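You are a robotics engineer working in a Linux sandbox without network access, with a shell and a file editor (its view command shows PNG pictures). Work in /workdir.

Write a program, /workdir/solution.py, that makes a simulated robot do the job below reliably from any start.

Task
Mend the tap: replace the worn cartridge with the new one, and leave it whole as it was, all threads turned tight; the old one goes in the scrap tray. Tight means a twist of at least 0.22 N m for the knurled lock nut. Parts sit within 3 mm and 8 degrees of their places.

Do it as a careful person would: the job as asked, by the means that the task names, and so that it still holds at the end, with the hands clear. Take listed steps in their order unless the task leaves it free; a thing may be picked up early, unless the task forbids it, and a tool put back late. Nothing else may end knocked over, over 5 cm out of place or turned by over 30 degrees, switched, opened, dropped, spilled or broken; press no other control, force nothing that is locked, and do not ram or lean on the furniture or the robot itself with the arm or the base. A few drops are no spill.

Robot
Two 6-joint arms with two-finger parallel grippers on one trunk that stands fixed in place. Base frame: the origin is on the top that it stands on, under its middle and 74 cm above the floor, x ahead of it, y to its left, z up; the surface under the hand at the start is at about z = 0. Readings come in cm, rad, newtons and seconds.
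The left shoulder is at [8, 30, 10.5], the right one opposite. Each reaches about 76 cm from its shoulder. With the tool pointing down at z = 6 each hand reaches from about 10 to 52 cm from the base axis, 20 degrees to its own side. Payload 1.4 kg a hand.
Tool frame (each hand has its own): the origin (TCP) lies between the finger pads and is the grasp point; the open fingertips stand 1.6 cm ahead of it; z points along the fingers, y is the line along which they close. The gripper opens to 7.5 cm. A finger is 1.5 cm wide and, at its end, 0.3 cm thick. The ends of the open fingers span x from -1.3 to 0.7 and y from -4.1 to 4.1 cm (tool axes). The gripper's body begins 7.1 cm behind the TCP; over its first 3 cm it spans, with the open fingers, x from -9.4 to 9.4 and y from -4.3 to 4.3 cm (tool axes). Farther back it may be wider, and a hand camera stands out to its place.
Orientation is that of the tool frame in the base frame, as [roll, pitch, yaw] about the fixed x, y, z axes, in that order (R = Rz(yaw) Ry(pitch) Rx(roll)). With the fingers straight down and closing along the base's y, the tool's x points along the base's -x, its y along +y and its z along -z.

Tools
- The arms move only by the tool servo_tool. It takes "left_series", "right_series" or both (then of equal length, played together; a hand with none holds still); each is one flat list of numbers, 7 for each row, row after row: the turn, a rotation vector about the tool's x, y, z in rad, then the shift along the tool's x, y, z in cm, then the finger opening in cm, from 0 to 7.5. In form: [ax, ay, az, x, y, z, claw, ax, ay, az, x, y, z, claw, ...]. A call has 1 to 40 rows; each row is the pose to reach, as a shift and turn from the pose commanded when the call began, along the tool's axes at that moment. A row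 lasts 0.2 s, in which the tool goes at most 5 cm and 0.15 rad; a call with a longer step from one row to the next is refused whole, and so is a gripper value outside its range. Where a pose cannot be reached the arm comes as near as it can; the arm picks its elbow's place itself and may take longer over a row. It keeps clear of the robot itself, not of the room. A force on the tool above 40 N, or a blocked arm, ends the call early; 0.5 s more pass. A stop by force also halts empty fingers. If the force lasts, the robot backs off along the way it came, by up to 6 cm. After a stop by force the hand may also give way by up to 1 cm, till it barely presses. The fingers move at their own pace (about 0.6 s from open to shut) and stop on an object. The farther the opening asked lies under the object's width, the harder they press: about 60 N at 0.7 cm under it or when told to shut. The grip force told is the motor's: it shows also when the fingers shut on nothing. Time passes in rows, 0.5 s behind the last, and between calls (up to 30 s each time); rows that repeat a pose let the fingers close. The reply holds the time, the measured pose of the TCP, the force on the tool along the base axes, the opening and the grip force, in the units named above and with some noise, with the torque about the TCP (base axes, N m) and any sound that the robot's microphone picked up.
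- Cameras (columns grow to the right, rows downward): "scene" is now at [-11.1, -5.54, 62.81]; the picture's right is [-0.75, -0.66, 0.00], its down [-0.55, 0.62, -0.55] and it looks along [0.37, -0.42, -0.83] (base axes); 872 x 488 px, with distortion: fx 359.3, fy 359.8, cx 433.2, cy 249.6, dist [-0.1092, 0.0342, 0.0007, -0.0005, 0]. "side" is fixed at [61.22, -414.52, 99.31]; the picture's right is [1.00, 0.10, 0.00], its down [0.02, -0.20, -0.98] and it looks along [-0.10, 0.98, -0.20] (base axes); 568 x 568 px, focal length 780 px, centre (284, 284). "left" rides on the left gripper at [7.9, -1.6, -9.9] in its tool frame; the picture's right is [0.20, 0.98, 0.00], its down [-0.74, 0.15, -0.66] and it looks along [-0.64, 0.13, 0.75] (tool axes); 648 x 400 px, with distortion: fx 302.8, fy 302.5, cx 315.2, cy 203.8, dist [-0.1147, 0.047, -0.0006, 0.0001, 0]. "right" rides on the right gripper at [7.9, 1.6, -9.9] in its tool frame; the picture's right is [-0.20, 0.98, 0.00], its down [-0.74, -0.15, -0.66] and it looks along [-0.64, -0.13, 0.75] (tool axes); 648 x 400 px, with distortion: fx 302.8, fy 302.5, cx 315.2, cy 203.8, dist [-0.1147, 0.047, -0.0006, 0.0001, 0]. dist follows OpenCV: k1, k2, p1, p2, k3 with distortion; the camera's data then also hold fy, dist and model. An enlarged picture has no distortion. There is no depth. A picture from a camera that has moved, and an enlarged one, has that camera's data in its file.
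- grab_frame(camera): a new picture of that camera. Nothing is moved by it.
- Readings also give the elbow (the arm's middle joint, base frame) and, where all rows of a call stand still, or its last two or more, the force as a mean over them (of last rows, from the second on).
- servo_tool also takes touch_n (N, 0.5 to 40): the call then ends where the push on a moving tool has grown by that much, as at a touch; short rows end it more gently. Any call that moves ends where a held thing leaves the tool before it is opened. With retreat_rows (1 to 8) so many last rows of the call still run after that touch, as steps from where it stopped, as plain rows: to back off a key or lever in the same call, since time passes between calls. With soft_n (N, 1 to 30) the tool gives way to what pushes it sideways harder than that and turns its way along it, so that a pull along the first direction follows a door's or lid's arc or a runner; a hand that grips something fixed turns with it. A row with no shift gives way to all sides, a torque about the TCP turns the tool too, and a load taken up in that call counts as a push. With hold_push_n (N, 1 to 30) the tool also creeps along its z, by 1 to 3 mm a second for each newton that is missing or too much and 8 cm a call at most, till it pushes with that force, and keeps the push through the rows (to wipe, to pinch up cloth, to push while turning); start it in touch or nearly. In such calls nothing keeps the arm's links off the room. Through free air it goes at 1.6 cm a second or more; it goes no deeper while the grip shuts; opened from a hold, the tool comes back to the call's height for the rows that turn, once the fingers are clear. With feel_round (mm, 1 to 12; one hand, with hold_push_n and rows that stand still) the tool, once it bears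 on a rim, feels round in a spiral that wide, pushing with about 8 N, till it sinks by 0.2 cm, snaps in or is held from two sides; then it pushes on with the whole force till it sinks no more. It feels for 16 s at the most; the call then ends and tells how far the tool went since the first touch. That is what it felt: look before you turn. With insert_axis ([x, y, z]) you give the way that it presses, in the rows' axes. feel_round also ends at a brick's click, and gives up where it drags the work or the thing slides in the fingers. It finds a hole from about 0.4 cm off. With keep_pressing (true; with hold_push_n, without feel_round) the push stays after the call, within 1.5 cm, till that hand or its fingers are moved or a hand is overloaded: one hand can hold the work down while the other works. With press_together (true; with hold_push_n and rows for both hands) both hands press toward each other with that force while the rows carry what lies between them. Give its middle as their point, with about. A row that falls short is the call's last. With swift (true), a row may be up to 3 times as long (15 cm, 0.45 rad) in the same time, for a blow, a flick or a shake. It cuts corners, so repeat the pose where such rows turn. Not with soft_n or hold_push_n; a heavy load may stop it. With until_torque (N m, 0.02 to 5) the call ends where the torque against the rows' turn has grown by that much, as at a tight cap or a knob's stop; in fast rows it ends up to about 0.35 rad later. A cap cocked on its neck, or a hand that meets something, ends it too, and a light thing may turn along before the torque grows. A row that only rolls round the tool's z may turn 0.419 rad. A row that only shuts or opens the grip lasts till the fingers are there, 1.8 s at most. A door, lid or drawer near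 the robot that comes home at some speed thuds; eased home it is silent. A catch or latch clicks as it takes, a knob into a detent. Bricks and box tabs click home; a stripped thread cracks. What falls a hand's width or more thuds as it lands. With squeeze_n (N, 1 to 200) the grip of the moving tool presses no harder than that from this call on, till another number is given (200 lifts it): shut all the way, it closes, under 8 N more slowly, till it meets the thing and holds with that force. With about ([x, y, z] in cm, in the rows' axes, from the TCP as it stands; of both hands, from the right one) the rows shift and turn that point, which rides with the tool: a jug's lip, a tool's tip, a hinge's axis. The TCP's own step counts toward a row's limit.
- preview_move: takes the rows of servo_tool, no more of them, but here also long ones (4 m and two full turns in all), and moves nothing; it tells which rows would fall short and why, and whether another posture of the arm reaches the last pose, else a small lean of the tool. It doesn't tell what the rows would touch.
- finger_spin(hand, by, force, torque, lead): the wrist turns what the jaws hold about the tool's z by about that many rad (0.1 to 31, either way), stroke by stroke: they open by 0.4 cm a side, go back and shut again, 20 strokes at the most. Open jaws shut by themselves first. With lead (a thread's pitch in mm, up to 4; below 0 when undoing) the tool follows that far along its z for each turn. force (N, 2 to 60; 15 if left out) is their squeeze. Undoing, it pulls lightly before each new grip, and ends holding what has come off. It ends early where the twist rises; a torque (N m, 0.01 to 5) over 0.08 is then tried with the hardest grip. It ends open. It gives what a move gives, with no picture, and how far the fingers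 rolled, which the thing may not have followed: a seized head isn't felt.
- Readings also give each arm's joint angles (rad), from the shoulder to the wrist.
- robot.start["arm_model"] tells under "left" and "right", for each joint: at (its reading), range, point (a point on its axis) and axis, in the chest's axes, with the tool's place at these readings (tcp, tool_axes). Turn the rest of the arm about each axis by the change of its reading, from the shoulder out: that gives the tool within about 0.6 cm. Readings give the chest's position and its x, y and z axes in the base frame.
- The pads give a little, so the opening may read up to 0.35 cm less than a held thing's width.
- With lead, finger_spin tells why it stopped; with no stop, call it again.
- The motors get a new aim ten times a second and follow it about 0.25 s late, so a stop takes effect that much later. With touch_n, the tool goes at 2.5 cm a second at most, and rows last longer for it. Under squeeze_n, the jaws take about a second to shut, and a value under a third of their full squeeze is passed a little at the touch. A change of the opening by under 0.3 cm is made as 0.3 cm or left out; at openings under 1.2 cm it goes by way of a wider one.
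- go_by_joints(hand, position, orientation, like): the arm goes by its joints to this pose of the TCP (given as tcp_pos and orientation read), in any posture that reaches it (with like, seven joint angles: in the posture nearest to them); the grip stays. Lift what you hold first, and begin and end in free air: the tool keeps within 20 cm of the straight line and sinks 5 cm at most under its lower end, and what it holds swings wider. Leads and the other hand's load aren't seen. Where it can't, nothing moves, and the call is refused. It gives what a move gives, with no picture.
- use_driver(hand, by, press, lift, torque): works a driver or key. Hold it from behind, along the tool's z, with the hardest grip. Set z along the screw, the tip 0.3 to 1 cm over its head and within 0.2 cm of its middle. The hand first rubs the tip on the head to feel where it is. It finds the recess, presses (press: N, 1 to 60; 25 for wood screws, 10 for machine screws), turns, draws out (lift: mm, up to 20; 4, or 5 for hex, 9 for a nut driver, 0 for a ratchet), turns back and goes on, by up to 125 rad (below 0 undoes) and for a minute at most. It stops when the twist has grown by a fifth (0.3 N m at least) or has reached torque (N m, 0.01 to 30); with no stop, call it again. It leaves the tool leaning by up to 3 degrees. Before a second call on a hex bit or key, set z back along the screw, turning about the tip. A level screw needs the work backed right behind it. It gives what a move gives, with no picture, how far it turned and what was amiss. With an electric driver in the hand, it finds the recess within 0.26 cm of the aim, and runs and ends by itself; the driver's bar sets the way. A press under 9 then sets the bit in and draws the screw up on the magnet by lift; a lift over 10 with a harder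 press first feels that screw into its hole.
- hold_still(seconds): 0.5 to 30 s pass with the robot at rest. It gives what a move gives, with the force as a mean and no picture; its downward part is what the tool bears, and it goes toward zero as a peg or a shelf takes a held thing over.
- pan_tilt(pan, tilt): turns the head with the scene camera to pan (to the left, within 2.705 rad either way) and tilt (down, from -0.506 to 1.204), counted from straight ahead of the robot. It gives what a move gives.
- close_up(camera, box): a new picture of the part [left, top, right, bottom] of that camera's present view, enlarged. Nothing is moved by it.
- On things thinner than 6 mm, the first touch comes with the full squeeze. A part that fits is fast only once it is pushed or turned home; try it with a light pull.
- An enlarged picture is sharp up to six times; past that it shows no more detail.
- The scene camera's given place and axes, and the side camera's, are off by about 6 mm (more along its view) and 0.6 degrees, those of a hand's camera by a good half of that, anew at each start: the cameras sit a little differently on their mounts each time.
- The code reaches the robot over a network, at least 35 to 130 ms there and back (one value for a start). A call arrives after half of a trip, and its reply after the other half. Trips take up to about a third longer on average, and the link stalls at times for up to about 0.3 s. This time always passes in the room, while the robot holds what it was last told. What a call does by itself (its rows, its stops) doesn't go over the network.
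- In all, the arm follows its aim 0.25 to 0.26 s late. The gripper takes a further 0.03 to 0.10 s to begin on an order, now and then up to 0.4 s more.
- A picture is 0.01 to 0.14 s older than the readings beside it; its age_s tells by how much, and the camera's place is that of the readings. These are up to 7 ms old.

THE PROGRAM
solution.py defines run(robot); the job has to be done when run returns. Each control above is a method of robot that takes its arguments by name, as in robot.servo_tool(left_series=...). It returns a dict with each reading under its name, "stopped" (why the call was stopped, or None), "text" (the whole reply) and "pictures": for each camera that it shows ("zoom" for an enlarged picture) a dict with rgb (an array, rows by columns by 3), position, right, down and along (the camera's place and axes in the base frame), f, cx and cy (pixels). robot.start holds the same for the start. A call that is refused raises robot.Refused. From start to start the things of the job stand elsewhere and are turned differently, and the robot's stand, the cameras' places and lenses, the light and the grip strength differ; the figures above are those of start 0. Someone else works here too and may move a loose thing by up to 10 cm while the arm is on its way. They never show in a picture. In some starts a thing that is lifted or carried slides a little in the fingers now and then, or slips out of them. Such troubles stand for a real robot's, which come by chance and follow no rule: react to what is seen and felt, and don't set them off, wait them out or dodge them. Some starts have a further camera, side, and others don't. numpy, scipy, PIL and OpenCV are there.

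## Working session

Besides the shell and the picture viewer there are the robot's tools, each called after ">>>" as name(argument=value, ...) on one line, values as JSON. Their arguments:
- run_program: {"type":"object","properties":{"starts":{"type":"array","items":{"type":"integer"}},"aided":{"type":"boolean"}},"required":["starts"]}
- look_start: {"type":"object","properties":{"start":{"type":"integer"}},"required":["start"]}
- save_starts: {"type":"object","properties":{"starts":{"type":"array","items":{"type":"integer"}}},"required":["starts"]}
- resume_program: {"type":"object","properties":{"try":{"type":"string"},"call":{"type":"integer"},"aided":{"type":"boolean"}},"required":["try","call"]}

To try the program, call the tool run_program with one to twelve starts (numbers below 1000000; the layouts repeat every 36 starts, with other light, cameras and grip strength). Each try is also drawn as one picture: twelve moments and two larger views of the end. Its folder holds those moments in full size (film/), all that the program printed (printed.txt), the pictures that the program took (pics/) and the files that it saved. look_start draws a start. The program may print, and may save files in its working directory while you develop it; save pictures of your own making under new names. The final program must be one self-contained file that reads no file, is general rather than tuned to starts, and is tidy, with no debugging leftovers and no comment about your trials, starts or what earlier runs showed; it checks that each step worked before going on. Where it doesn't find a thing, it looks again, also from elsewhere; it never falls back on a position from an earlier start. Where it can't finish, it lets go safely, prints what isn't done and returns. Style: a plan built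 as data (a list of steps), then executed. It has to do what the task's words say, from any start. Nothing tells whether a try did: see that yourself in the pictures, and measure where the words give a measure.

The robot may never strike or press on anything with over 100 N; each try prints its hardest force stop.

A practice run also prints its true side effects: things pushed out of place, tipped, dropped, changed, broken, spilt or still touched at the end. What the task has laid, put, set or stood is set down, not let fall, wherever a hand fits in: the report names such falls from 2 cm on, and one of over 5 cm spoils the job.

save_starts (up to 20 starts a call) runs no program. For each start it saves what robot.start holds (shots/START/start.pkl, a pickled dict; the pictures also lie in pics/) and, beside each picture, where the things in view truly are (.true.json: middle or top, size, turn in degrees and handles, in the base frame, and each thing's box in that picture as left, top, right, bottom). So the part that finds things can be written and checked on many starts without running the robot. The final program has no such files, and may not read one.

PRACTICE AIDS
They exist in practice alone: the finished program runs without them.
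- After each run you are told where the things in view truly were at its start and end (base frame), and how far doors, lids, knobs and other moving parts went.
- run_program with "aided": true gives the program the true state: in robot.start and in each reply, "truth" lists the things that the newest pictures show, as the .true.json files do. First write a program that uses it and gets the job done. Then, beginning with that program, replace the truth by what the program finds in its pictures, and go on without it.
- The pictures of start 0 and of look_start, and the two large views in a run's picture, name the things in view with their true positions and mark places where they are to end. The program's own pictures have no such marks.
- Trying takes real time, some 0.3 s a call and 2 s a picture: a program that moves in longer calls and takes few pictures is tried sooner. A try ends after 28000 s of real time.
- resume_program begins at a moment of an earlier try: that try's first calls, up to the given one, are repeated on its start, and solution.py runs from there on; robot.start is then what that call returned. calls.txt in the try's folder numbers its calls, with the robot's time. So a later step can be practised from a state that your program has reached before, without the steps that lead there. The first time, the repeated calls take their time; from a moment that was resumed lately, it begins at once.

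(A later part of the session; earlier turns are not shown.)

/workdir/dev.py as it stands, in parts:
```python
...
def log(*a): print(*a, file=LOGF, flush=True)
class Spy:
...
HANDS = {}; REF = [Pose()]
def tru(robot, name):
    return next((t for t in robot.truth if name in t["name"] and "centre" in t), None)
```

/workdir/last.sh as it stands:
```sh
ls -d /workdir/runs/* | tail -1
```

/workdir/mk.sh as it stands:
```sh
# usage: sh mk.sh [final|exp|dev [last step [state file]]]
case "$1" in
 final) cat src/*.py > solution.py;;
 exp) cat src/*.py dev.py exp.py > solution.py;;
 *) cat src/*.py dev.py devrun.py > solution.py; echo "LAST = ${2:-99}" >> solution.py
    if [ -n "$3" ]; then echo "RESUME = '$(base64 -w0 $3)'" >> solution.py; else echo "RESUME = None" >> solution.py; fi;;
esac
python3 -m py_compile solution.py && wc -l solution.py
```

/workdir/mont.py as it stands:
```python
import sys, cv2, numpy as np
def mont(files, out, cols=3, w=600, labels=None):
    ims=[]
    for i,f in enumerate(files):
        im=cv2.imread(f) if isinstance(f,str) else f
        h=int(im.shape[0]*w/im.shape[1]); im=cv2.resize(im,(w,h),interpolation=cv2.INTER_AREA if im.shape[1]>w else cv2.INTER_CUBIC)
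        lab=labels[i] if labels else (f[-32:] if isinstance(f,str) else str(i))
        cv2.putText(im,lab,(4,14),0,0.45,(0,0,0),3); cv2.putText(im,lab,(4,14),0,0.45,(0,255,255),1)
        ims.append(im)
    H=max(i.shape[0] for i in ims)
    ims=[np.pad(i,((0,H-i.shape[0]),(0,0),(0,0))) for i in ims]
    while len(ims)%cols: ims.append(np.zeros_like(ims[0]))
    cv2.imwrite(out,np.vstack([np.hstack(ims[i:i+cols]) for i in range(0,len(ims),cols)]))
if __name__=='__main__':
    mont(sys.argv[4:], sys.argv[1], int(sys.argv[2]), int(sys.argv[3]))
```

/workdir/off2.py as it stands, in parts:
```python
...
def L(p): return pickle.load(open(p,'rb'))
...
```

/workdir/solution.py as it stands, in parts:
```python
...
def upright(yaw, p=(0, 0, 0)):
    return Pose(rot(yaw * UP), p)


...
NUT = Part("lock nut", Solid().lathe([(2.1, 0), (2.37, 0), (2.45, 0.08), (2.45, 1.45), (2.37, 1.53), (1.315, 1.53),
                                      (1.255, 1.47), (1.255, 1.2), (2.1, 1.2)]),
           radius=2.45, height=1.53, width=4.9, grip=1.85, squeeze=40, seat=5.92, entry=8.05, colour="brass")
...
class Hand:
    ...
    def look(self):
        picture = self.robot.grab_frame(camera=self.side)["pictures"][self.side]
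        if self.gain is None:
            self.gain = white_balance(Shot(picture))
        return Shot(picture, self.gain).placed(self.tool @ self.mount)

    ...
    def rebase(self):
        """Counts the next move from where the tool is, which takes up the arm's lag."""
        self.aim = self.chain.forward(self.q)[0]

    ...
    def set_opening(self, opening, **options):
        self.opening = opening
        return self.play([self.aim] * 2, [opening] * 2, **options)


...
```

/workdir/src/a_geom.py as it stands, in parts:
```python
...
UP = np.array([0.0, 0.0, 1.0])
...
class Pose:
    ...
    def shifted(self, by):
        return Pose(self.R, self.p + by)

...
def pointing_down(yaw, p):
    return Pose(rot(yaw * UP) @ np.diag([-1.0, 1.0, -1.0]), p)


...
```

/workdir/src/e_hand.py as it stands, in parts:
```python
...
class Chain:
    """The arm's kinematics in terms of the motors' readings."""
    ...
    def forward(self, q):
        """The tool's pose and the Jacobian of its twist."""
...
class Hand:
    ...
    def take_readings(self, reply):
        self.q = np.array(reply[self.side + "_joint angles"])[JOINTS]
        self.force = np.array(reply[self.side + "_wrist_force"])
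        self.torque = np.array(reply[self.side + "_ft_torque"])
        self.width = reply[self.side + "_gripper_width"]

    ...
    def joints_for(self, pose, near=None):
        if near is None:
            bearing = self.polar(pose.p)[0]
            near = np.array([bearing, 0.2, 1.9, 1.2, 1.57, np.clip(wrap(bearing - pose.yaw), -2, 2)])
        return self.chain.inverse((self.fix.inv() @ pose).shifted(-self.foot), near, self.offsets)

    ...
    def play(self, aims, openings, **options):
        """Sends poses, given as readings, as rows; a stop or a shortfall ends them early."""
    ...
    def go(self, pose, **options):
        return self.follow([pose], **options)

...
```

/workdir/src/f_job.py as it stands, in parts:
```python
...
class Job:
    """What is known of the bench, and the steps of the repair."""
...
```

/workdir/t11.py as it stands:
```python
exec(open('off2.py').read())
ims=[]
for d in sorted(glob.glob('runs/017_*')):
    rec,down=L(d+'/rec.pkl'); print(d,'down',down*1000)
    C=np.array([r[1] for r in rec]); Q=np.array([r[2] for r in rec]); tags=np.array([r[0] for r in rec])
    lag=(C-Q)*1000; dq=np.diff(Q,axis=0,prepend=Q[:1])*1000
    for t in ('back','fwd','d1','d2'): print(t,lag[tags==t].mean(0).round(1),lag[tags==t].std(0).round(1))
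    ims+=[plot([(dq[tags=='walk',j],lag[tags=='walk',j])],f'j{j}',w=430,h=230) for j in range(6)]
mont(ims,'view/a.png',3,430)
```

View /workdir/view/a.png

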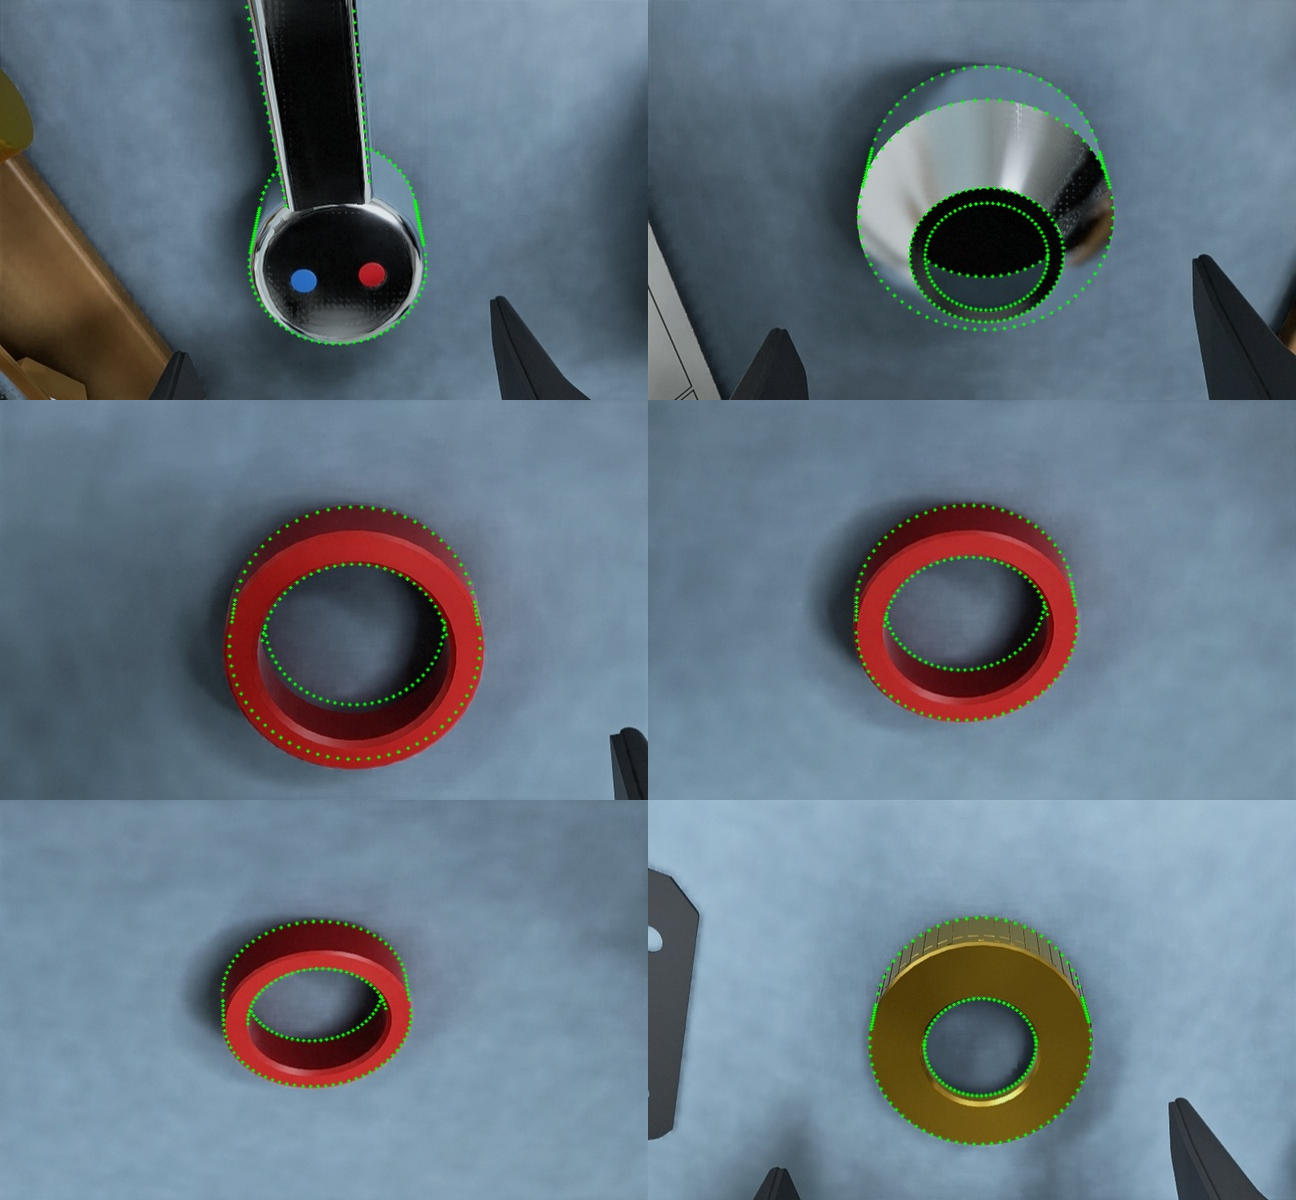

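```bash
cd /workdir; sed -i "s/runs\/017_\*/runs\/017_start0/" t11.py; cat >> t11.py <<'E'
m,ch=L(d+'/model.pkl'); chain=Chain(m['right'],np.array(ch))
for r in rec[50:]:
    a,b=chain.forward(r[1])[0],chain.forward(r[2])[0]
    print(r[0],((r[1]-r[2])*1000).round(0),(a.p-b.p).round(2),(b.p-r[4]).round(2),r[3][:3])
E
python3 t11.py
```

```text
runs/017_start0 down [  0.      3.26   36.114 -39.374  -0.      0.   ]
back [-3.8 -6.  -1.2 12.4 -8.9 -8.6] [2.2 3.9 5.5 4.8 0.8 2.4]
fwd [ 0.5  0.3  3.7 -5.7  8.7  7.7] [2.6 2.1 3.6 3.4 1.  2. ]
d1 [ 0.5 -1.5  6.6 -6.8  8.7  6.3] [2.1 2.8 4.3 4.3 1.  1.8]
d2 [ 0.3  1.2 10.6  2.7  7.9  4.4] [1.9 2.4 2.  4.3 1.  2.2]
back [ -1.  -4.  -2.  10. -11. -10.] [-0.19 -0.18  0.2 ] [-0.02  0.01  0.02] [-1.1  2.  -2.7]
fwd [  1.  -2.   7. -12.   9.   9.] [ 0.13  0.08 -0.19] [-0.03 -0.04  0.  ] [ 0.7 -0.2  1.9]
d1 [ -0.  -4.   9. -12.   9.   7.] [ 0.15  0.02 -0.15] [-0.02 -0.   -0.02] [1.1 0.  1.6]
d2 [ 1. -0. 13. -0.  9.  3.] [-0.01 -0.37 -0.29] [-0.01 -0.02 -0.02] [0.6 3.7 9.3]
back [-3. -9.  4. 14. -8. -9.] [-0.18 -0.43  0.18] [ 0.01 -0.02  0.03] [-0.4  0.4 -2. ]
fwd [ 3.  1.  5. -5.  9.  9.] [ 0.05  0.01 -0.16] [-0.04 -0.03  0.  ] [-0.1 -0.6  1.4]
d1 [  1.  -7.  17. -16.   9.   6.] [ 0.08 -0.09 -0.28] [ 0.01 -0.    0.04] [1.1 1.5 1.4]
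back [ -5. -10.  10.   6.  -8. -12.] [-0.11 -0.41  0.07] [ 0.04 -0.01  0.01] [-0.3 -0.5 -1.7]
fwd [-4. -3. 10. -9.  9.  6.] [ 0.21 -0.1  -0.21] [0.   0.02 0.01] [ 0.5 -0.2  2.4]
d1 [-3. -4. 11. -8.  9.  6.] [ 0.17 -0.14 -0.17] [-0.01 -0.01  0.01] [0.3 0.3 2.7]
back [ -7.  -7.   0.   9.  -8. -10.] [-0.01 -0.26  0.21] [-0.01  0.   -0.02] [-0.4  0.8 -2.6]
fwd [ 3.  1.  5. -5.  9.  8.] [ 0.03 -0.02 -0.17] [ 0.03 -0.01 -0.02] [ 1.  -0.4  1.8]
d1 [ 3.  2.  4. -2.  9.  8.] [ 0.02 -0.04 -0.16] [0.01 0.01 0.  ] [0.3 0.2 2.3]
d2 [3. 4. 8. 3. 9. 7.] [-0.06 -0.28 -0.28] [ 0.    0.   -0.02] [1.  4.2 6.2]
back [ -6.   1. -10.  19.  -9.  -6.] [-0.05 -0.19  0.29] [-0.   -0.04 -0.02] [-0.1  0.5 -2.5]
fwd [-2.  5.  3. -8.  9.  9.] [ 0.2   0.09 -0.22] [-0.02  0.01 -0.01] [ 1.5 -0.2  1.8]
d1 [-2.  3.  5. -8.  9.  7.] [ 0.18  0.03 -0.23] [-0.04  0.01  0.  ] [ 0.4 -0.5  2.1]
back [ -5.  -3.  -5.  12.  -8. -13.] [-0.04 -0.2   0.23] [-0.03 -0.01  0.03] [-0.6  0.  -2.9]
fwd [ 1. -1.  3. -7.  9.  7.] [ 0.11  0.05 -0.09] [-0.01 -0.01 -0.03] [-0.2 -1.9  2. ]
d1 [ 3. -1.  8. -8.  9.  7.] [ 0.03 -0.01 -0.2 ] [ 0.03 -0.01  0.06] [0.3 0.8 2.4]
back [-1. -9.  2.  6. -8. -7.] [-0.16 -0.18  0.23] [-0.03 -0.07 -0.03] [-0.7  0.4 -3. ]
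fwd [ 2.  0. -0. -2.  9.  6.] [ 0.09  0.02 -0.03] [-0.03  0.03 -0.01] [ 1.1 -0.9  2.7]
d1 [ 0. -1.  2. -2.  9.  4.] [ 0.12 -0.05 -0.07] [-0.02 -0.04 -0.03] [ 0.2 -0.1  3. ]
d2 [-2.  3. 10. 10.  7.  2.] [-0.02 -0.52 -0.27] [0.   0.01 0.01] [ 2.4  7.5 11.5]
back [-0. -5. -1. 15. -9. -6.] [-0.25 -0.3   0.22] [-0.01 -0.01 -0.01] [-0.3  1.2 -1.4]
fwd [ 4. -0.  4. -5.  9. 11.] [ 0.02  0.03 -0.12] [-0.02 -0.04  0.02] [0.1 1.  1.9]
d1 [-1. -3.  3. -2.  9.  5.] [ 0.15 -0.07 -0.01] [-0.04 -0.01 -0.01] [-0.5 -0.6  1. ]
back [-4. -5. -4. 13. -9. -9.] [-0.11 -0.23  0.28] [-0.   -0.03  0.02] [-0.6 -0.2 -3. ]
fwd [-5.  0. -2. -0.  7.  4.] [0.24 0.01 0.03] [ 0.03 -0.03 -0.02] [-0.4 -3.9 -1.6]
d1 [ -1.  -2.   8. -10.   7.   3.] [ 0.13 -0.01 -0.19] [0.04 0.02 0.01] [0.4 0.3 1.2]
back [-8. -1. -5. 11. -9. -9.] [ 0.03 -0.17  0.2 ] [-0.02  0.01  0.02] [-0.2  0.5 -2.7]
fwd [ 2.  4. -2. -1. 11.  8.] [ 0.11  0.05 -0.09] [ 0.01  0.02 -0.03] [-0.1  0.3  1.6]
d1 [ 4.  2.  1. -2. 11.  8.] [ 0.04  0.01 -0.11] [-0.02 -0.03  0.03] [-0.3 -0.1  2. ]
d2 [-1. -2. 12. -1.  7.  6.] [ 0.01 -0.29 -0.23] [ 0.01 -0.01 -0.02] [-0.1  0.4  4.7]
back [-4. -5. -8. 23. -9. -8.] [-0.15 -0.35  0.41] [-0.03 -0.03  0.02] [-0.6  0.7 -1.8]
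fwd [ 1. -2.  6. -8.  7.  6.] [ 0.08  0.01 -0.13] [ 0.02 -0.03 -0.05] [ 0.6 -0.5  2.6]
d1 [ 1. -2.  7. -6.  7.  5.] [ 0.07 -0.04 -0.14] [ 0.03 -0.04 -0.01] [0.5 0.2 1.7]
back [ -2. -14.   4.  11.  -9.  -5.] [-0.22 -0.31  0.32] [ 0.01 -0.02 -0.06] [-0.4  0.1 -2.8]
fwd [ 0.  0.  6. -7.  9.  9.] [ 0.11  0.01 -0.17] [-0.02  0.    0.04] [0.1 0.  1.7]
d1 [ 0. -1.  4. -5.  9.  9.] [ 0.11 -0.01 -0.11] [-0.03  0.   -0.01] [ 0.5 -0.6  2. ]
```

View /workdir/view/a.png

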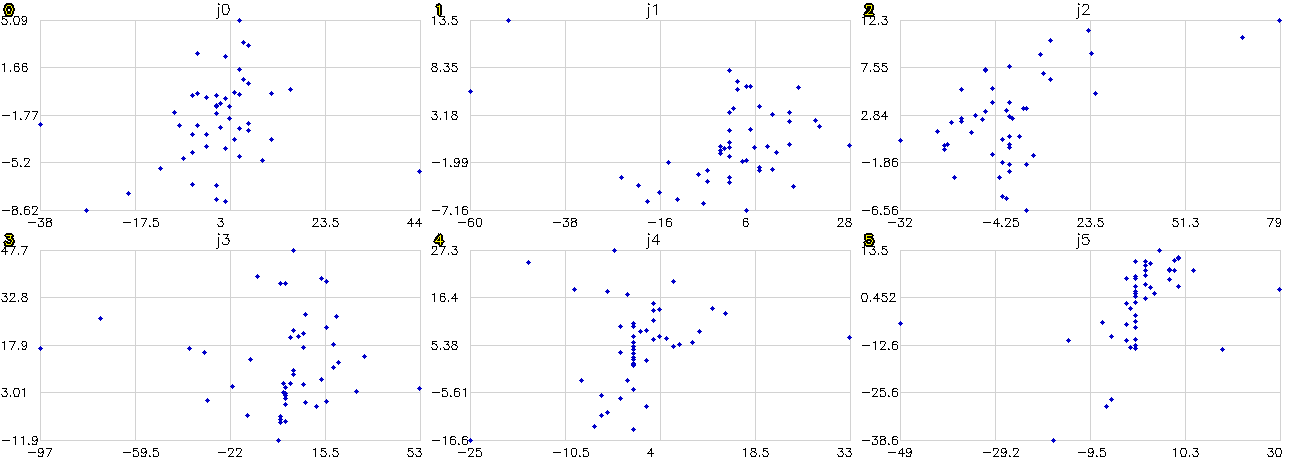

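```bash
cd /workdir; cat > exp.py <<'E'
JOB=[None]
def run(robot):
    robot = Spy(robot); job = Job(robot); HANDS.update(job.hands)
    hand = job.hands["right"]; rng = np.random.default_rng(1); rec = []
    def note(tag, r):
        hand.take_readings(r); rec.append((tag, to_q.q.copy(), hand.q.copy(), np.r_[hand.force, hand.torque], r["right_tcp_pos"], r["right_orientation"], r["time"]))
    def to_q(q, rows=1, hold=1, tag="", **kw):
        q0 = to_q.q
        aims = [hand.chain.forward(q0 + (q - q0) * (i + 1) / rows)[0] for i in range(rows)]
        r = hand.play(aims + [aims[-1]] * hold, [7.5] * (rows + hold), **kw); to_q.q = q; note(tag, r)
    P = pointing_down(0.0, (32, -30, 13)); hand.go(P)
    to_q.q = q0 = hand.joints_for(P, hand.q)
    for i in range(10): to_q(q0, 1, 0, "zero")
    for i in range(6): note("still", robot.hold_still(seconds=0.5))
    for i in range(14): to_q(hand.joints_for(P.shifted(-0.15 * (i + 1) * UP), q0), 1, 0, "down")
    q1 = to_q.q
    for i in range(10): to_q(q1 + [0.002 * (i + 1), 0, 0, 0, 0, 0], 1, 0, "j0")
    for i in range(8):
        to_q(q0, 3, 0, "up"); to_q(q1, 6, (0, 5)[i % 2], "dn" + str(i % 2))
    pickle.dump((rec, 0), open("rec.pkl", "wb"))
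    pickle.dump((robot.start["arm_model"], robot.start["chest position"]), open("model.pkl", "wb"))
E
sh mk.sh exp; cat > t11.py <<'E'
exec(open('off2.py').read())
d=sys.argv[1]; rec,_=L(d+'/rec.pkl')
m,ch=L(d+'/model.pkl'); chain=Chain(m['right'],np.array(ch))
for r in rec:
    a,b=chain.forward(r[1])[0],chain.forward(r[2])[0]
    print(r[0],r[6],((r[1]-r[2])*1000).round(0),(r[4]-a.p).round(2),r[3][:3])
E
```

```text
1523 solution.py
```

>>> run_program(starts=[0], aided=true)

```text
start 0: the program ran to its end; ended at 67 s after 57 calls; force stops 0; side effects: none; picture: runs/018_start0/film.png
truly, at the start (base frame, cm): new cartridge middle [33.4, -18.2, 3.8], turned 48.0 degrees; chrome dome cover middle [23.5, -10.0, 7.5], turned -90.0 degrees; tap lever middle [19.9, -10.0, 11.3], turned -90.0 degrees; scrap tray top [28.3, -34.1, 0.4], turned -109.0 degrees; scrap tray middle [28.3, -34.1, 1.4], turned -109.0 degrees; shower head carton middle [50.0, 42.0, 4.0], turned -99.0 degrees; cartridge carton middle [58.0, -41.0, 4.8], turned -99.0 degrees; leaflet middle [53.1, 3.1, 13.3], turned -79.0 degrees; shower hose carton middle [52.0, -62.0, 3.0], turned -99.0 degrees
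truly, at the end (base frame, cm): new cartridge middle [33.4, -18.2, 3.8], turned 48.0 degrees; chrome dome cover middle [23.5, -10.0, 7.5], turned -90.0 degrees; tap lever middle [19.9, -10.0, 11.3], turned -90.0 degrees; scrap tray top [28.3, -34.1, 0.4], turned -109.0 degrees; scrap tray middle [28.3, -34.1, 1.4], turned -109.0 degrees; shower head carton middle [50.0, 42.0, 4.0], turned -99.0 degrees; cartridge carton middle [58.0, -41.0, 4.8], turned -99.0 degrees; leaflet middle [53.1, 3.1, 13.3], turned -79.0 degrees; shower hose carton middle [52.0, -62.0, 3.0], turned -99.0 degrees
```

```bash
cd /workdir; python3 t11.py runs/018_start0
```

```text
zero 2.7 [  7.  -5.   5. -10.   7.   0.] [-0.07 -0.07  0.03] [5.7 0.2 0.5]
zero 3.5 [  7.  -5.   5. -10.   7.   0.] [-0.08 -0.07  0.03] [ 4.9 -0.1  2.3]
zero 4.4 [  7.  -5.   5. -10.   7.   0.] [-0.08 -0.08  0.03] [5.3 0.7 1.8]
zero 5.2 [  7.  -5.   5. -10.   7.   0.] [-0.08 -0.08  0.03] [3.6 0.3 1.3]
zero 6.2 [  7.  -5.   5. -10.   7.   0.] [-0.08 -0.08  0.03] [4.7 0.4 0.8]
zero 7.0 [  7.  -5.   5. -10.   7.   0.] [-0.09 -0.08  0.03] [4.2 0.8 0.6]
zero 7.8 [  7.  -5.   5. -10.   7.   0.] [-0.09 -0.08  0.03] [ 4.8 -0.2  1.8]
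zero 8.7 [  7.  -5.   3. -10.   7.   0.] [-0.09 -0.08  0.03] [4.  0.1 1.1]
zero 9.5 [  7.  -5.   3. -10.   7.   0.] [-0.09 -0.08  0.03] [ 3.5 -0.5  0.5]
zero 10.4 [  7.  -5.   3. -10.   7.   0.] [-0.09 -0.08  0.03] [3.  0.5 0.6]
still 11.5 [  7.  -3.   3. -10.   7.   0.] [-0.1  -0.08  0.03] [2.9 0.5 1.3]
still 12.7 [  7.  -3.   3. -10.   7.   0.] [-0.1  -0.09  0.03] [2.  1.1 0.4]
still 13.8 [  7.  -3.   3. -10.   7.   0.] [-0.1  -0.09  0.03] [ 2.7  0.4 -0.3]
still 15.0 [  7.  -3.   3. -10.   7.   0.] [-0.1  -0.09  0.03] [2.3 0.  0.7]
still 16.2 [  7.  -3.   3. -10.   7.   0.] [-0.1  -0.09  0.03] [1.5 0.7 0.6]
still 17.3 [  7.  -3.   3. -10.   7.   0.] [-0.1  -0.09  0.03] [2.1 0.5 1.9]
down 18.1 [  7.  -3.   4. -10.   7.   0.] [-0.13 -0.06  0.04] [4.4 0.2 1.7]
down 19.0 [ 3. -3.  7. -9.  7.  0.] [-0.06  0.02  0.09] [ 2.9 -0.4  1.7]
down 19.9 [  3.  -3.   4. -10.   7.  -2.] [-0.1   0.06  0.06] [ 3.9 -0.5  1.6]
down 20.7 [ 2. -3.  1. -7.  7. -2.] [-0.13  0.08 -0.01] [ 3.1 -0.4  1.5]
down 21.6 [ 0. -3.  2. -5.  7. -2.] [-0.06  0.14  0.  ] [ 2.5 -0.5  2.6]
down 22.4 [ 2. -3.  1. -6.  7. -2.] [-0.12  0.09  0.  ] [4.1 0.2 1.1]
down 23.2 [ 0. -3.  3. -9.  7. -2.] [-0.14  0.14  0.03] [4.5 0.4 1.4]
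down 24.1 [ 2. -3.  1. -8.  7. -2.] [-0.13  0.08  0.03] [3.  0.6 2.7]
down 24.9 [  2.  -2.   2. -10.   7.  -2.] [-0.18  0.08  0.05] [4.5 0.6 2.9]
down 25.7 [  2.  -0.   3. -11.   7.  -2.] [-0.22  0.07  0.08] [ 4.8 -1.1  1.3]
down 26.6 [ 2. -2.  3. -8.  7. -2.] [-0.1   0.08  0.09] [2.2 0.5 2.1]
down 27.4 [  3.  -2.   7. -11.   7.   0.] [-0.08  0.04  0.17] [1.6 0.8 2. ]
down 28.3 [  2.  -1.   9. -13.   7.   0.] [-0.07  0.06  0.24] [ 1.8 -0.2  1. ]
down 29.1 [  0.  -1.   6. -11.   7.  -2.] [-0.11  0.1   0.17] [0.3 0.4 2.4]
j0 30.0 [  2.  -1.   6. -11.   7.  -2.] [-0.09  0.05  0.16] [ 0.3 -0.2  2.2]
j0 30.8 [ 1. -1.  6. -9.  7.  0.] [-0.06  0.1   0.12] [ 1.7 -1.3  2.3]
j0 31.7 [ 1. -1.  2. -7.  7.  0.] [-0.11  0.06  0.06] [ 1.9 -0.8  1.5]
j0 32.7 [-1. -1.  2. -7.  7. -2.] [-0.1   0.14  0.09] [ 0.4 -1.2 -0.7]
j0 33.6 [-2. -1.  2. -7.  7. -2.] [-0.08  0.18  0.07] [-1.  -1.2 -0.7]
j0 34.4 [ 0. -1.  2. -7.  7. -2.] [-0.07  0.14  0.06] [-4.2 -0.5 -2.9]
j0 35.2 [ 2. -1.  2. -7.  7. -2.] [-0.06  0.09  0.07] [-3.9 -0.7 -2.7]
j0 36.1 [ 0. -1.  2. -7.  7. -2.] [-0.07  0.13  0.08] [-0.5 -0.4 -0.4]
j0 36.9 [ 2. -1.  2. -7.  7. -2.] [-0.07  0.07  0.08] [-0.3 -0.7  0.2]
j0 37.8 [ 3.  1.  2. -7.  7. -2.] [-0.07  0.04  0.08] [ 2.9 -0.4  1.6]
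up 39.2 [ 0. -1.  0.  6.  7.  0.] [ 0.2   0.12 -0.03] [-0.2  0.7 -2.7]
dn0 41.1 [ 0.  3. -1. -7.  7. -2.] [-0.22  0.13  0.07] [2.3 0.4 1.6]
up 42.3 [  0.   2. -11.  11.   7.  -2.] [ 0.06  0.1  -0.22] [ 1.2  0.4 -3.7]
dn1 45.2 [ 0.  3.  0. -7.  5. -2.] [-0.14  0.09  0.13] [0.4 0.6 1.4]
up 46.4 [ 3.  1. -4.  8.  5.  0.] [ 0.14  0.02 -0.07] [-1.1  0.3 -4.1]
dn0 48.3 [-2.  3.  2. -9.  5. -2.] [-0.16  0.15  0.13] [ 1.8 -1.2  2.2]
up 49.5 [-3.  1. -5. 11.  5. -2.] [ 0.14  0.17 -0.17] [-2.3 -1.4 -2.4]
dn1 52.4 [ 0.  3. -3. -5.  5. -2.] [-0.22  0.09  0.03] [3.5 0.  0.6]
up 53.6 [-2.  1. -5. 10.  5. -2.] [ 0.12  0.16 -0.14] [-0.5 -0.8 -2.6]
dn0 55.4 [-2.  3. -3. -9.  5. -2.] [-0.31  0.17  0.05] [3.5 0.1 1.9]
up 56.7 [-3.  1. -7. 11.  5. -2.] [ 0.15  0.18 -0.18] [-1.3 -0.7 -3.1]
dn1 59.5 [ -3.   1.   6. -11.   5.  -2.] [-0.07  0.21  0.2 ] [0.6 0.2 2.7]
up 60.8 [-2.  1.  1.  8.  5. -2.] [0.24 0.15 0.03] [-3.7  0.  -1.9]
dn0 62.6 [  0.   3.   2. -11.   5.  -2.] [-0.18  0.09  0.17] [1.7 0.3 1.4]
up 63.9 [  0.   1. -11.  15.   5.  -2.] [ 0.15  0.09 -0.24] [-0.9  0.2 -1.9]
dn1 66.7 [-2.  3.  0. -7.  5. -2.] [-0.13  0.13  0.09] [ 2.  -0.7  2.3]
```

```bash
cd /workdir
python3 - <<'E'
s=open('/workdir/devrun.py').read()
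s=s.replace("    try:\n        for i,","    try:\n        if 'experiment' in globals(): return experiment(job)\n        for i,")
open('/workdir/devrun.py','w').write(s)
s=open('/workdir/mk.sh').read()
s=s.replace(" *) cat",""" rexp) cat src/*.py dev.py devrun.py exp.py > solution.py; echo "RESUME = '$(base64 -w0 $2)'" >> solution.py;;
 *) cat""")
open('/workdir/mk.sh','w').write(s)
E
cat > exp.py <<'E'
def experiment(job):
    robot, hand = job.robot, job.hand
    job.nut_rise = 0; job.loose.pop(NUT, None); hand.rebase(); hand.opening = 6.9
    def nut(): hand.look(); t = tru(robot, "nut"); log("   nut", t and (t["centre"], t["yaw"]))
    nut()
    hand.set_opening(0.0, squeeze_n=60)
    start = hand.aim
    for i in range(1, 40):
        r = hand.play([start @ upright(0.02 * i)] * 4, [0.0] * 4)
        if i % 3 == 0: nut()
        if r["stopped"] or "heard" in r or abs(hand.torque[2]) > 2.5: log(r["text"][-500:]); break
    nut(); hand.rebase(); hand.set_opening(6.9); nut()
E
ls runs/015_start0/state*; sh mk.sh rexp runs/015_start0/state_13_232.pkl
```

```text
runs/015_start0/state_00_0.pkl
runs/015_start0/state_01_12.pkl
runs/015_start0/state_02_22.pkl
runs/015_start0/state_03_31.pkl
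runs/015_start0/state_04_42.pkl
runs/015_start0/state_05_51.pkl
runs/015_start0/state_06_63.pkl
runs/015_start0/state_07_72.pkl
runs/015_start0/state_08_112.pkl
runs/015_start0/state_09_123.pkl
runs/015_start0/state_10_135.pkl
runs/015_start0/state_11_142.pkl
runs/015_start0/state_12_168.pkl
runs/015_start0/state_13_232.pkl
runs/015_start0/state_14_258.pkl
runs/015_start0/state_15_286.pkl
runs/015_start0/state_16_311.pkl
1563 solution.py
```

>>> resume_program(try="015_start0", call=226, aided=true)

```text
start 0: the program ran to its end; ended at 465 s after 57 calls; force stops 0; side effects: none; picture: runs/019_start0/film.png
truly, at the start (base frame, cm): new cartridge middle [33.4, -18.2, 3.8], turned 48.0 degrees; chrome dome cover middle [23.5, -10.0, 7.5], turned -90.0 degrees; tap lever middle [19.9, -10.0, 11.3], turned -90.0 degrees; scrap tray top [28.3, -34.1, 0.4], turned -109.0 degrees; scrap tray middle [28.3, -34.1, 1.4], turned -109.0 degrees; shower head carton middle [50.0, 42.0, 4.0], turned -99.0 degrees; cartridge carton middle [58.0, -41.0, 4.8], turned -99.0 degrees; leaflet middle [53.1, 3.1, 13.3], turned -79.0 degrees; shower hose carton middle [52.0, -62.0, 3.0], turned -99.0 degrees
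truly, at the end (base frame, cm): new cartridge middle [23.5, -10.0, 7.4], turned 90.0 degrees; red heat limit ring middle [33.6, -5.0, 0.5], turned 15.0 degrees; knurled lock nut middle [23.5, -10.0, 6.7], turned -116.0 degrees; chrome dome cover middle [12.8, 7.2, 1.7], turned 19.0 degrees; tap lever middle [11.2, -7.2, 1.9], turned -18.0 degrees; worn cartridge middle [28.5, -34.5, 4.2], turned -94.0 degrees; scrap tray top [28.3, -34.1, 0.4], turned -109.0 degrees; shower head carton middle [50.0, 42.0, 4.0], turned -99.0 degrees; scrap tray middle [28.3, -34.1, 1.4], turned -109.0 degrees; leaflet middle [53.1, 3.1, 13.3], turned -79.0 degrees
```

```bash
cd /workdir; cut -c1-250 $(sh last.sh)/log.txt
```

```text
   nut ([23.5, -10.0, 6.7], -102.0)
234 t404 n2 [-0.18 -0.07  7.72] yaw0.07 tilt [-0.1 -0. ] F [ 1.1  0.5 -0.3] Tz 0.11 w 4.71 59.4 {'squeeze_n': 60}  
235 t406 n4 [-0.14 -0.09  7.72] yaw0.07 tilt [-0.1 -0. ] F [-0.2  1.7  0.2] Tz 0.26 w 4.71 60.0   
236 t407 n4 [-0.12 -0.06  7.75] yaw0.07 tilt [-0.   0.1] F [2.5 5.3 2. ] Tz 0.42 w 4.71 59.8   
237 t409 n4 [-0.15 -0.03  7.73] yaw0.06 tilt [-0.   0.2] F [-2.4 -1.2  0.3] Tz 0.41 w 4.71 59.6   
   nut ([23.5, -10.0, 6.7], -102.0)
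239 t410 n4 [-0.11 -0.03  7.73] yaw0.05 tilt [-0.   0.2] F [3.  3.8 2.6] Tz 0.56 w 4.71 60.3   
240 t412 n4 [-0.17 -0.06  7.74] yaw0.04 tilt [-0.   0.2] F [3.7 4.  2. ] Tz 0.71 w 4.71 60.0   
241 t413 n4 [-0.14 -0.08  7.72] yaw0.03 tilt [-0.2  0.2] F [3.2 4.7 3. ] Tz 0.78 w 4.71 60.1   
   nut ([23.5, -10.0, 6.7], -103.0)
243 t415 n4 [-0.19 -0.09  7.71] yaw0.01 tilt [-0.1  0.3] F [3.7 4.7 2.7] Tz 0.79 w 4.71 59.7   
244 t416 n4 [-0.14 -0.11  7.74] yaw-0.01 tilt [0.  0.5] F [4.7 5.5 4. ] Tz 0.9 w 4.71 59.7   
245 t418 n4 [-0.16 -0.09  7.71] yaw-0.02 tilt [-0.2  0.6] F [1.4 5.2 2.6] Tz 0.91 w 4.71 59.8   
   nut ([23.5, -10.0, 6.7], -105.0)
247 t419 n4 [-0.19 -0.1   7.71] yaw-0.04 tilt [-0.   0.6] F [3.3 6.  3.1] Tz 0.91 w 4.71 60.0   
248 t421 n4 [-0.16 -0.13  7.71] yaw-0.04 tilt [-0.1  0.6] F [-2.  -0.9 -0.3] Tz 0.95 w 4.71 59.7   
249 t422 n4 [-0.15 -0.12  7.68] yaw-0.07 tilt [-0.3  0.7] F [1.3 1.7 0.9] Tz 0.98 w 4.71 59.8   
   nut ([23.5, -10.0, 6.7], -107.0)
251 t424 n4 [-0.16 -0.08  7.68] yaw-0.07 tilt [-0.3  0.7] F [ 1.7 -1.7 -0.2] Tz 1.01 w 4.71 59.7   
252 t425 n4 [-0.15 -0.11  7.7 ] yaw-0.08 tilt [-0.3  0.5] F [2.8 1.3 1.8] Tz 1.18 w 4.71 59.5   
253 t427 n4 [-0.12 -0.11  7.66] yaw-0.11 tilt [-0.   0.7] F [-4.6  1.9 -0.4] Tz 1.15 w 4.71 60.3   
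   nut ([23.5, -10.0, 6.7], -109.0)
255 t428 n4 [-0.19 -0.11  7.7 ] yaw-0.12 tilt [-0.2  0.8] F [2.6 4.8 2. ] Tz 1.3 w 4.71 60.1   
256 t430 n4 [-0.19 -0.12  7.65] yaw-0.14 tilt [-0.2  0.8] F [4.  6.  3.4] Tz 1.42 w 4.71 60.1   
257 t431 n4 [-0.22 -0.12  7.71] yaw-0.14 tilt [-0.2  0.8] F [2.3 1.9 0. ] Tz 1.37 w 4.71 59.4   
   nut ([23.5, -10.0, 6.7], -111.0)
259 t433 n4 [-0.21 -0.08  7.71] yaw-0.16 tilt [-0.1  0.8] F [5.3 5.  2.8] Tz 1.57 w 4.71 60.3   
260 t434 n4 [-0.21 -0.08  7.67] yaw-0.18 tilt [0.1 1. ] F [3.7 5.7 2.9] Tz 1.51 w 4.71 59.5   
261 t436 n4 [-0.16 -0.14  7.67] yaw-0.20 tilt [0.1 1. ] F [2.9 6.5 2.6] Tz 1.52 w 4.73 59.4   
   nut ([23.5, -10.0, 6.7], -113.0)
263 t437 n4 [-0.19 -0.11  7.67] yaw-0.21 tilt [0.1 1. ] F [2.4 4.2 3. ] Tz 1.59 w 4.73 59.9   
264 t439 n4 [-0.21 -0.08  7.68] yaw-0.23 tilt [0.2 1. ] F [1.8 3.6 1.7] Tz 1.55 w 4.73 59.8   
265 t440 n4 [-0.25 -0.07  7.7 ] yaw-0.27 tilt [0.1 1.1] F [-0.8  4.   0. ] Tz 1.37 w 4.76 59.7   
   nut ([23.5, -10.0, 6.7], -114.0)
267 t442 n4 [-0.32 -0.06  7.64] yaw-0.30 tilt [-0.3  1.2] F [2.1 3.8 3. ] Tz 1.31 w 4.78 59.4   
268 t443 n4 [-0.32 -0.    7.69] yaw-0.32 tilt [-0.3  1. ] F [-1.  -0.3  0. ] Tz 1.2 w 4.81 59.4   
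269 t445 n4 [-0.4   0.04  7.68] yaw-0.35 tilt [-0.4  1.2] F [ 0.7  3.6 -0.7] Tz 1.09 w 4.81 60.2   
   nut ([23.5, -10.0, 6.7], -115.0)
271 t446 n4 [-0.41  0.03  7.68] yaw-0.36 tilt [-0.4  1.1] F [ 0.1  0.8 -0.4] Tz 1.17 w 4.81 60.7   
272 t448 n4 [-0.41  0.01  7.66] yaw-0.37 tilt [-0.3  1.2] F [2.3 7.4 2.5] Tz 1.48 w 4.81 60.1   
273 t449 n4 [-0.43 -0.01  7.66] yaw-0.38 tilt [-0.4  1.1] F [2.2 2.8 0.1] Tz 1.42 w 4.81 60.5   
   nut ([23.5, -10.0, 6.7], -115.0)
275 t451 n4 [-0.49  0.12  7.74] yaw-0.45 tilt [-1.   1.1] F [1.7 6.5 0.2] Tz 1.0 w 4.86 59.9   
276 t452 n4 [-0.59  0.19  7.7 ] yaw-0.49 tilt [-1.2  0.9] F [ 1.1  4.8 -0.5] Tz 0.79 w 4.84 60.5   
277 t454 n4 [-0.6   0.23  7.74] yaw-0.51 tilt [-1.4  1.4] F [2.7 4.8 0.6] Tz 0.8 w 4.81 60.4   
   nut ([23.5, -10.0, 6.7], -116.0)
279 t455 n4 [-0.64  0.32  7.75] yaw-0.54 tilt [-1.3  1.4] F [ 2.6  2.8 -0.4] Tz 0.72 w 4.81 60.1   
280 t457 n4 [-0.66  0.35  7.75] yaw-0.56 tilt [-1.4  1.4] F [3.2 3.2 0. ] Tz 0.72 w 4.81 59.6   
281 t458 n4 [-0.69  0.43  7.74] yaw-0.60 tilt [-1.5  1.4] F [-1.4  3.6  0.6] Tz 0.43 w 4.78 60.0   
   nut ([23.5, -10.0, 6.7], -116.0)
283 t460 n4 [-0.74  0.53  7.79] yaw-0.64 tilt [-1.7  1.6] F [0.5 6.  0.4] Tz 0.25 w 4.73 60.4   
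284 t461 n4 [-0.75  0.56  7.76] yaw-0.66 tilt [-1.9  1.9] F [-3.6  1.5  0.4] Tz 0.27 w 4.73 60.5   
285 t463 n4 [-0.73  0.54  7.72] yaw-0.67 tilt [-1.9  1.8] F [2.  5.1 0.3] Tz 0.34 w 4.71 59.7   
   nut ([23.5, -10.0, 6.7], -116.0)
   nut ([23.5, -10.0, 6.7], -116.0)
288 t464 n2 [-0.28  0.24  7.63] yaw-0.71 tilt [-0.7  0.5] F [ 0.7  2.3 -0.8] Tz -0.01 w 6.92 0.1   
   nut ([23.5, -10.0, 6.7], -116.0)
```

```bash
cd /workdir; python3 - <<'E'
exec(open('off2.py').read())
for n in range(20):
    th={}
    for f in glob.glob(f'shots/{n}/**/*.true.json',recursive=True):
        j=json.load(open(f)); j=j if isinstance(j,list) else j.get('things',j)
        for t in j:
            if 'centre' in t: th[t['name']]=(np.array(t['centre']),t['yaw'])
    tap=th['chrome dome cover'][0] if 'chrome dome cover' in th else th['tap lever'][0]+[3.6,0,0]
    foot=np.array([6,30 if tap[1]>0 else -30,0])
    f=lambda k:(f"{th[k][0][:2]} r{np.linalg.norm((th[k][0]-foot)[:2]):.0f} r'{np.linalg.norm((th[k][0]-foot*[1,-1,1])[:2]):.0f}" if k in th else None)
    print(n,tap[:2],'new',f('new cartridge'),'tray',f('scrap tray'),'leaf',th['leaflet'][0][:2] if 'leaflet' in th else None)
fs=[f'runs/015_start0/fit_{n:03d}.jpg' for n in (145,159,168)]+sorted(glob.glob('runs/015_start1/fit_00*.jpg'))[:1]+[f'runs/015_start1/fit_{n:03d}.jpg' for n in (146,168)]
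mont(fs,'view/a.png',2,648)
E
```

```text
0 [ 23.5 -10. ] new [ 33.4 -18.2] r30 r'55 tray [ 28.3 -34.1] r23 r'68 leaf [53.1  3.1]
1 [ 23.5 -10. ] new [ 34.4 -18.8] r31 r'56 tray [ 36.9 -31.8] r31 r'69 leaf [58.8 -3. ]
2 [ 23.5 -10. ] new [ 34.8 -18.6] r31 r'56 tray [ 21.  -41.4] r19 r'73 leaf [56.6 -0.8]
3 [ 23.5 -10. ] new [ 29.8 -26.2] r24 r'61 tray [ 34.6 -40.2] r30 r'76 leaf [57.8 -3. ]
4 [ 23.5 -20. ] new [ 32.8 -21.2] r28 r'58 tray [ 16.9 -49.6] r22 r'80 leaf [ 52.1 -20.7]
5 [ 23.5 -20. ] new [ 28.2 -39.2] r24 r'73 tray [ 14.5 -53.4] r25 r'84 leaf [ 57.4 -21.1]
6 [ 23.5 -10. ] new [ 34.7 -16.3] r32 r'54 tray [ 39.3 -38.8] r34 r'76 leaf [58.5 -4.2]
7 [ 23.5 -20. ] new [ 33.3 -19.9] r29 r'57 tray [ 19.4 -43.9] r19 r'75 leaf [ 59.8 -11.7]
8 [ 23.5 -20. ] new [ 34.9 -24.4] r29 r'62 tray [ 14.6 -53.4] r25 r'84 leaf [58.2 -7.4]
9 [ 23.5 -10. ] new [ 34.5 -34. ] r29 r'70 tray [ 23.4 -34.6] r18 r'67 leaf [52.9 -6.9]
10 [ 23.5 -10. ] new [ 34.2 -19.5] r30 r'57 tray [ 27.  -37.6] r22 r'71 leaf [58.5 -3.1]
11 [ 23.5 -10. ] new [ 38.7 -23.6] r33 r'63 tray [ 30.7 -40.2] r27 r'74 leaf [ 55.  -12.1]
12 [ 23.5 -10. ] new [38.4 -8.6] r39 r'50 tray [ 31.9 -36.6] r27 r'71 leaf [ 55.6 -12.2]
13 [ 23.5 -10. ] new [14.2 -0.7] r30 r'32 tray [ 25.8 -33. ] r20 r'66 leaf [53.5 -9.7]
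14 [ 23.5 -20. ] new [ 32.4 -35. ] r27 r'70 tray [ 18.2 -46.7] r21 r'78 leaf [ 62.6 -21.2]
15 [ 23.5 -10. ] new [ 12.9 -16.2] r15 r'47 tray [ 40.7 -38.9] r36 r'77 leaf [52.6 -7.4]
16 [ 23.5 -10. ] new [ 34.2 -17.2] r31 r'55 tray [ 29.8 -37. ] r25 r'71 leaf [54.7 -3.6]
17 [ 23.5 -20. ] new [ 33.8 -41.1] r30 r'76 tray [ 16.9 -47. ] r20 r'78 leaf [ 59.6 -12.9]
18 [13.5 10. ] new [29.1 13.3] r29 r'49 tray [ 15.4 -11.9] r43 r'20 leaf [52.2  8.9]
19 [ 23.5 -10. ] new [ 11.8 -13.6] r17 r'44 tray [ 27.2 -43.4] r25 r'76 leaf [50.   1.8]
```

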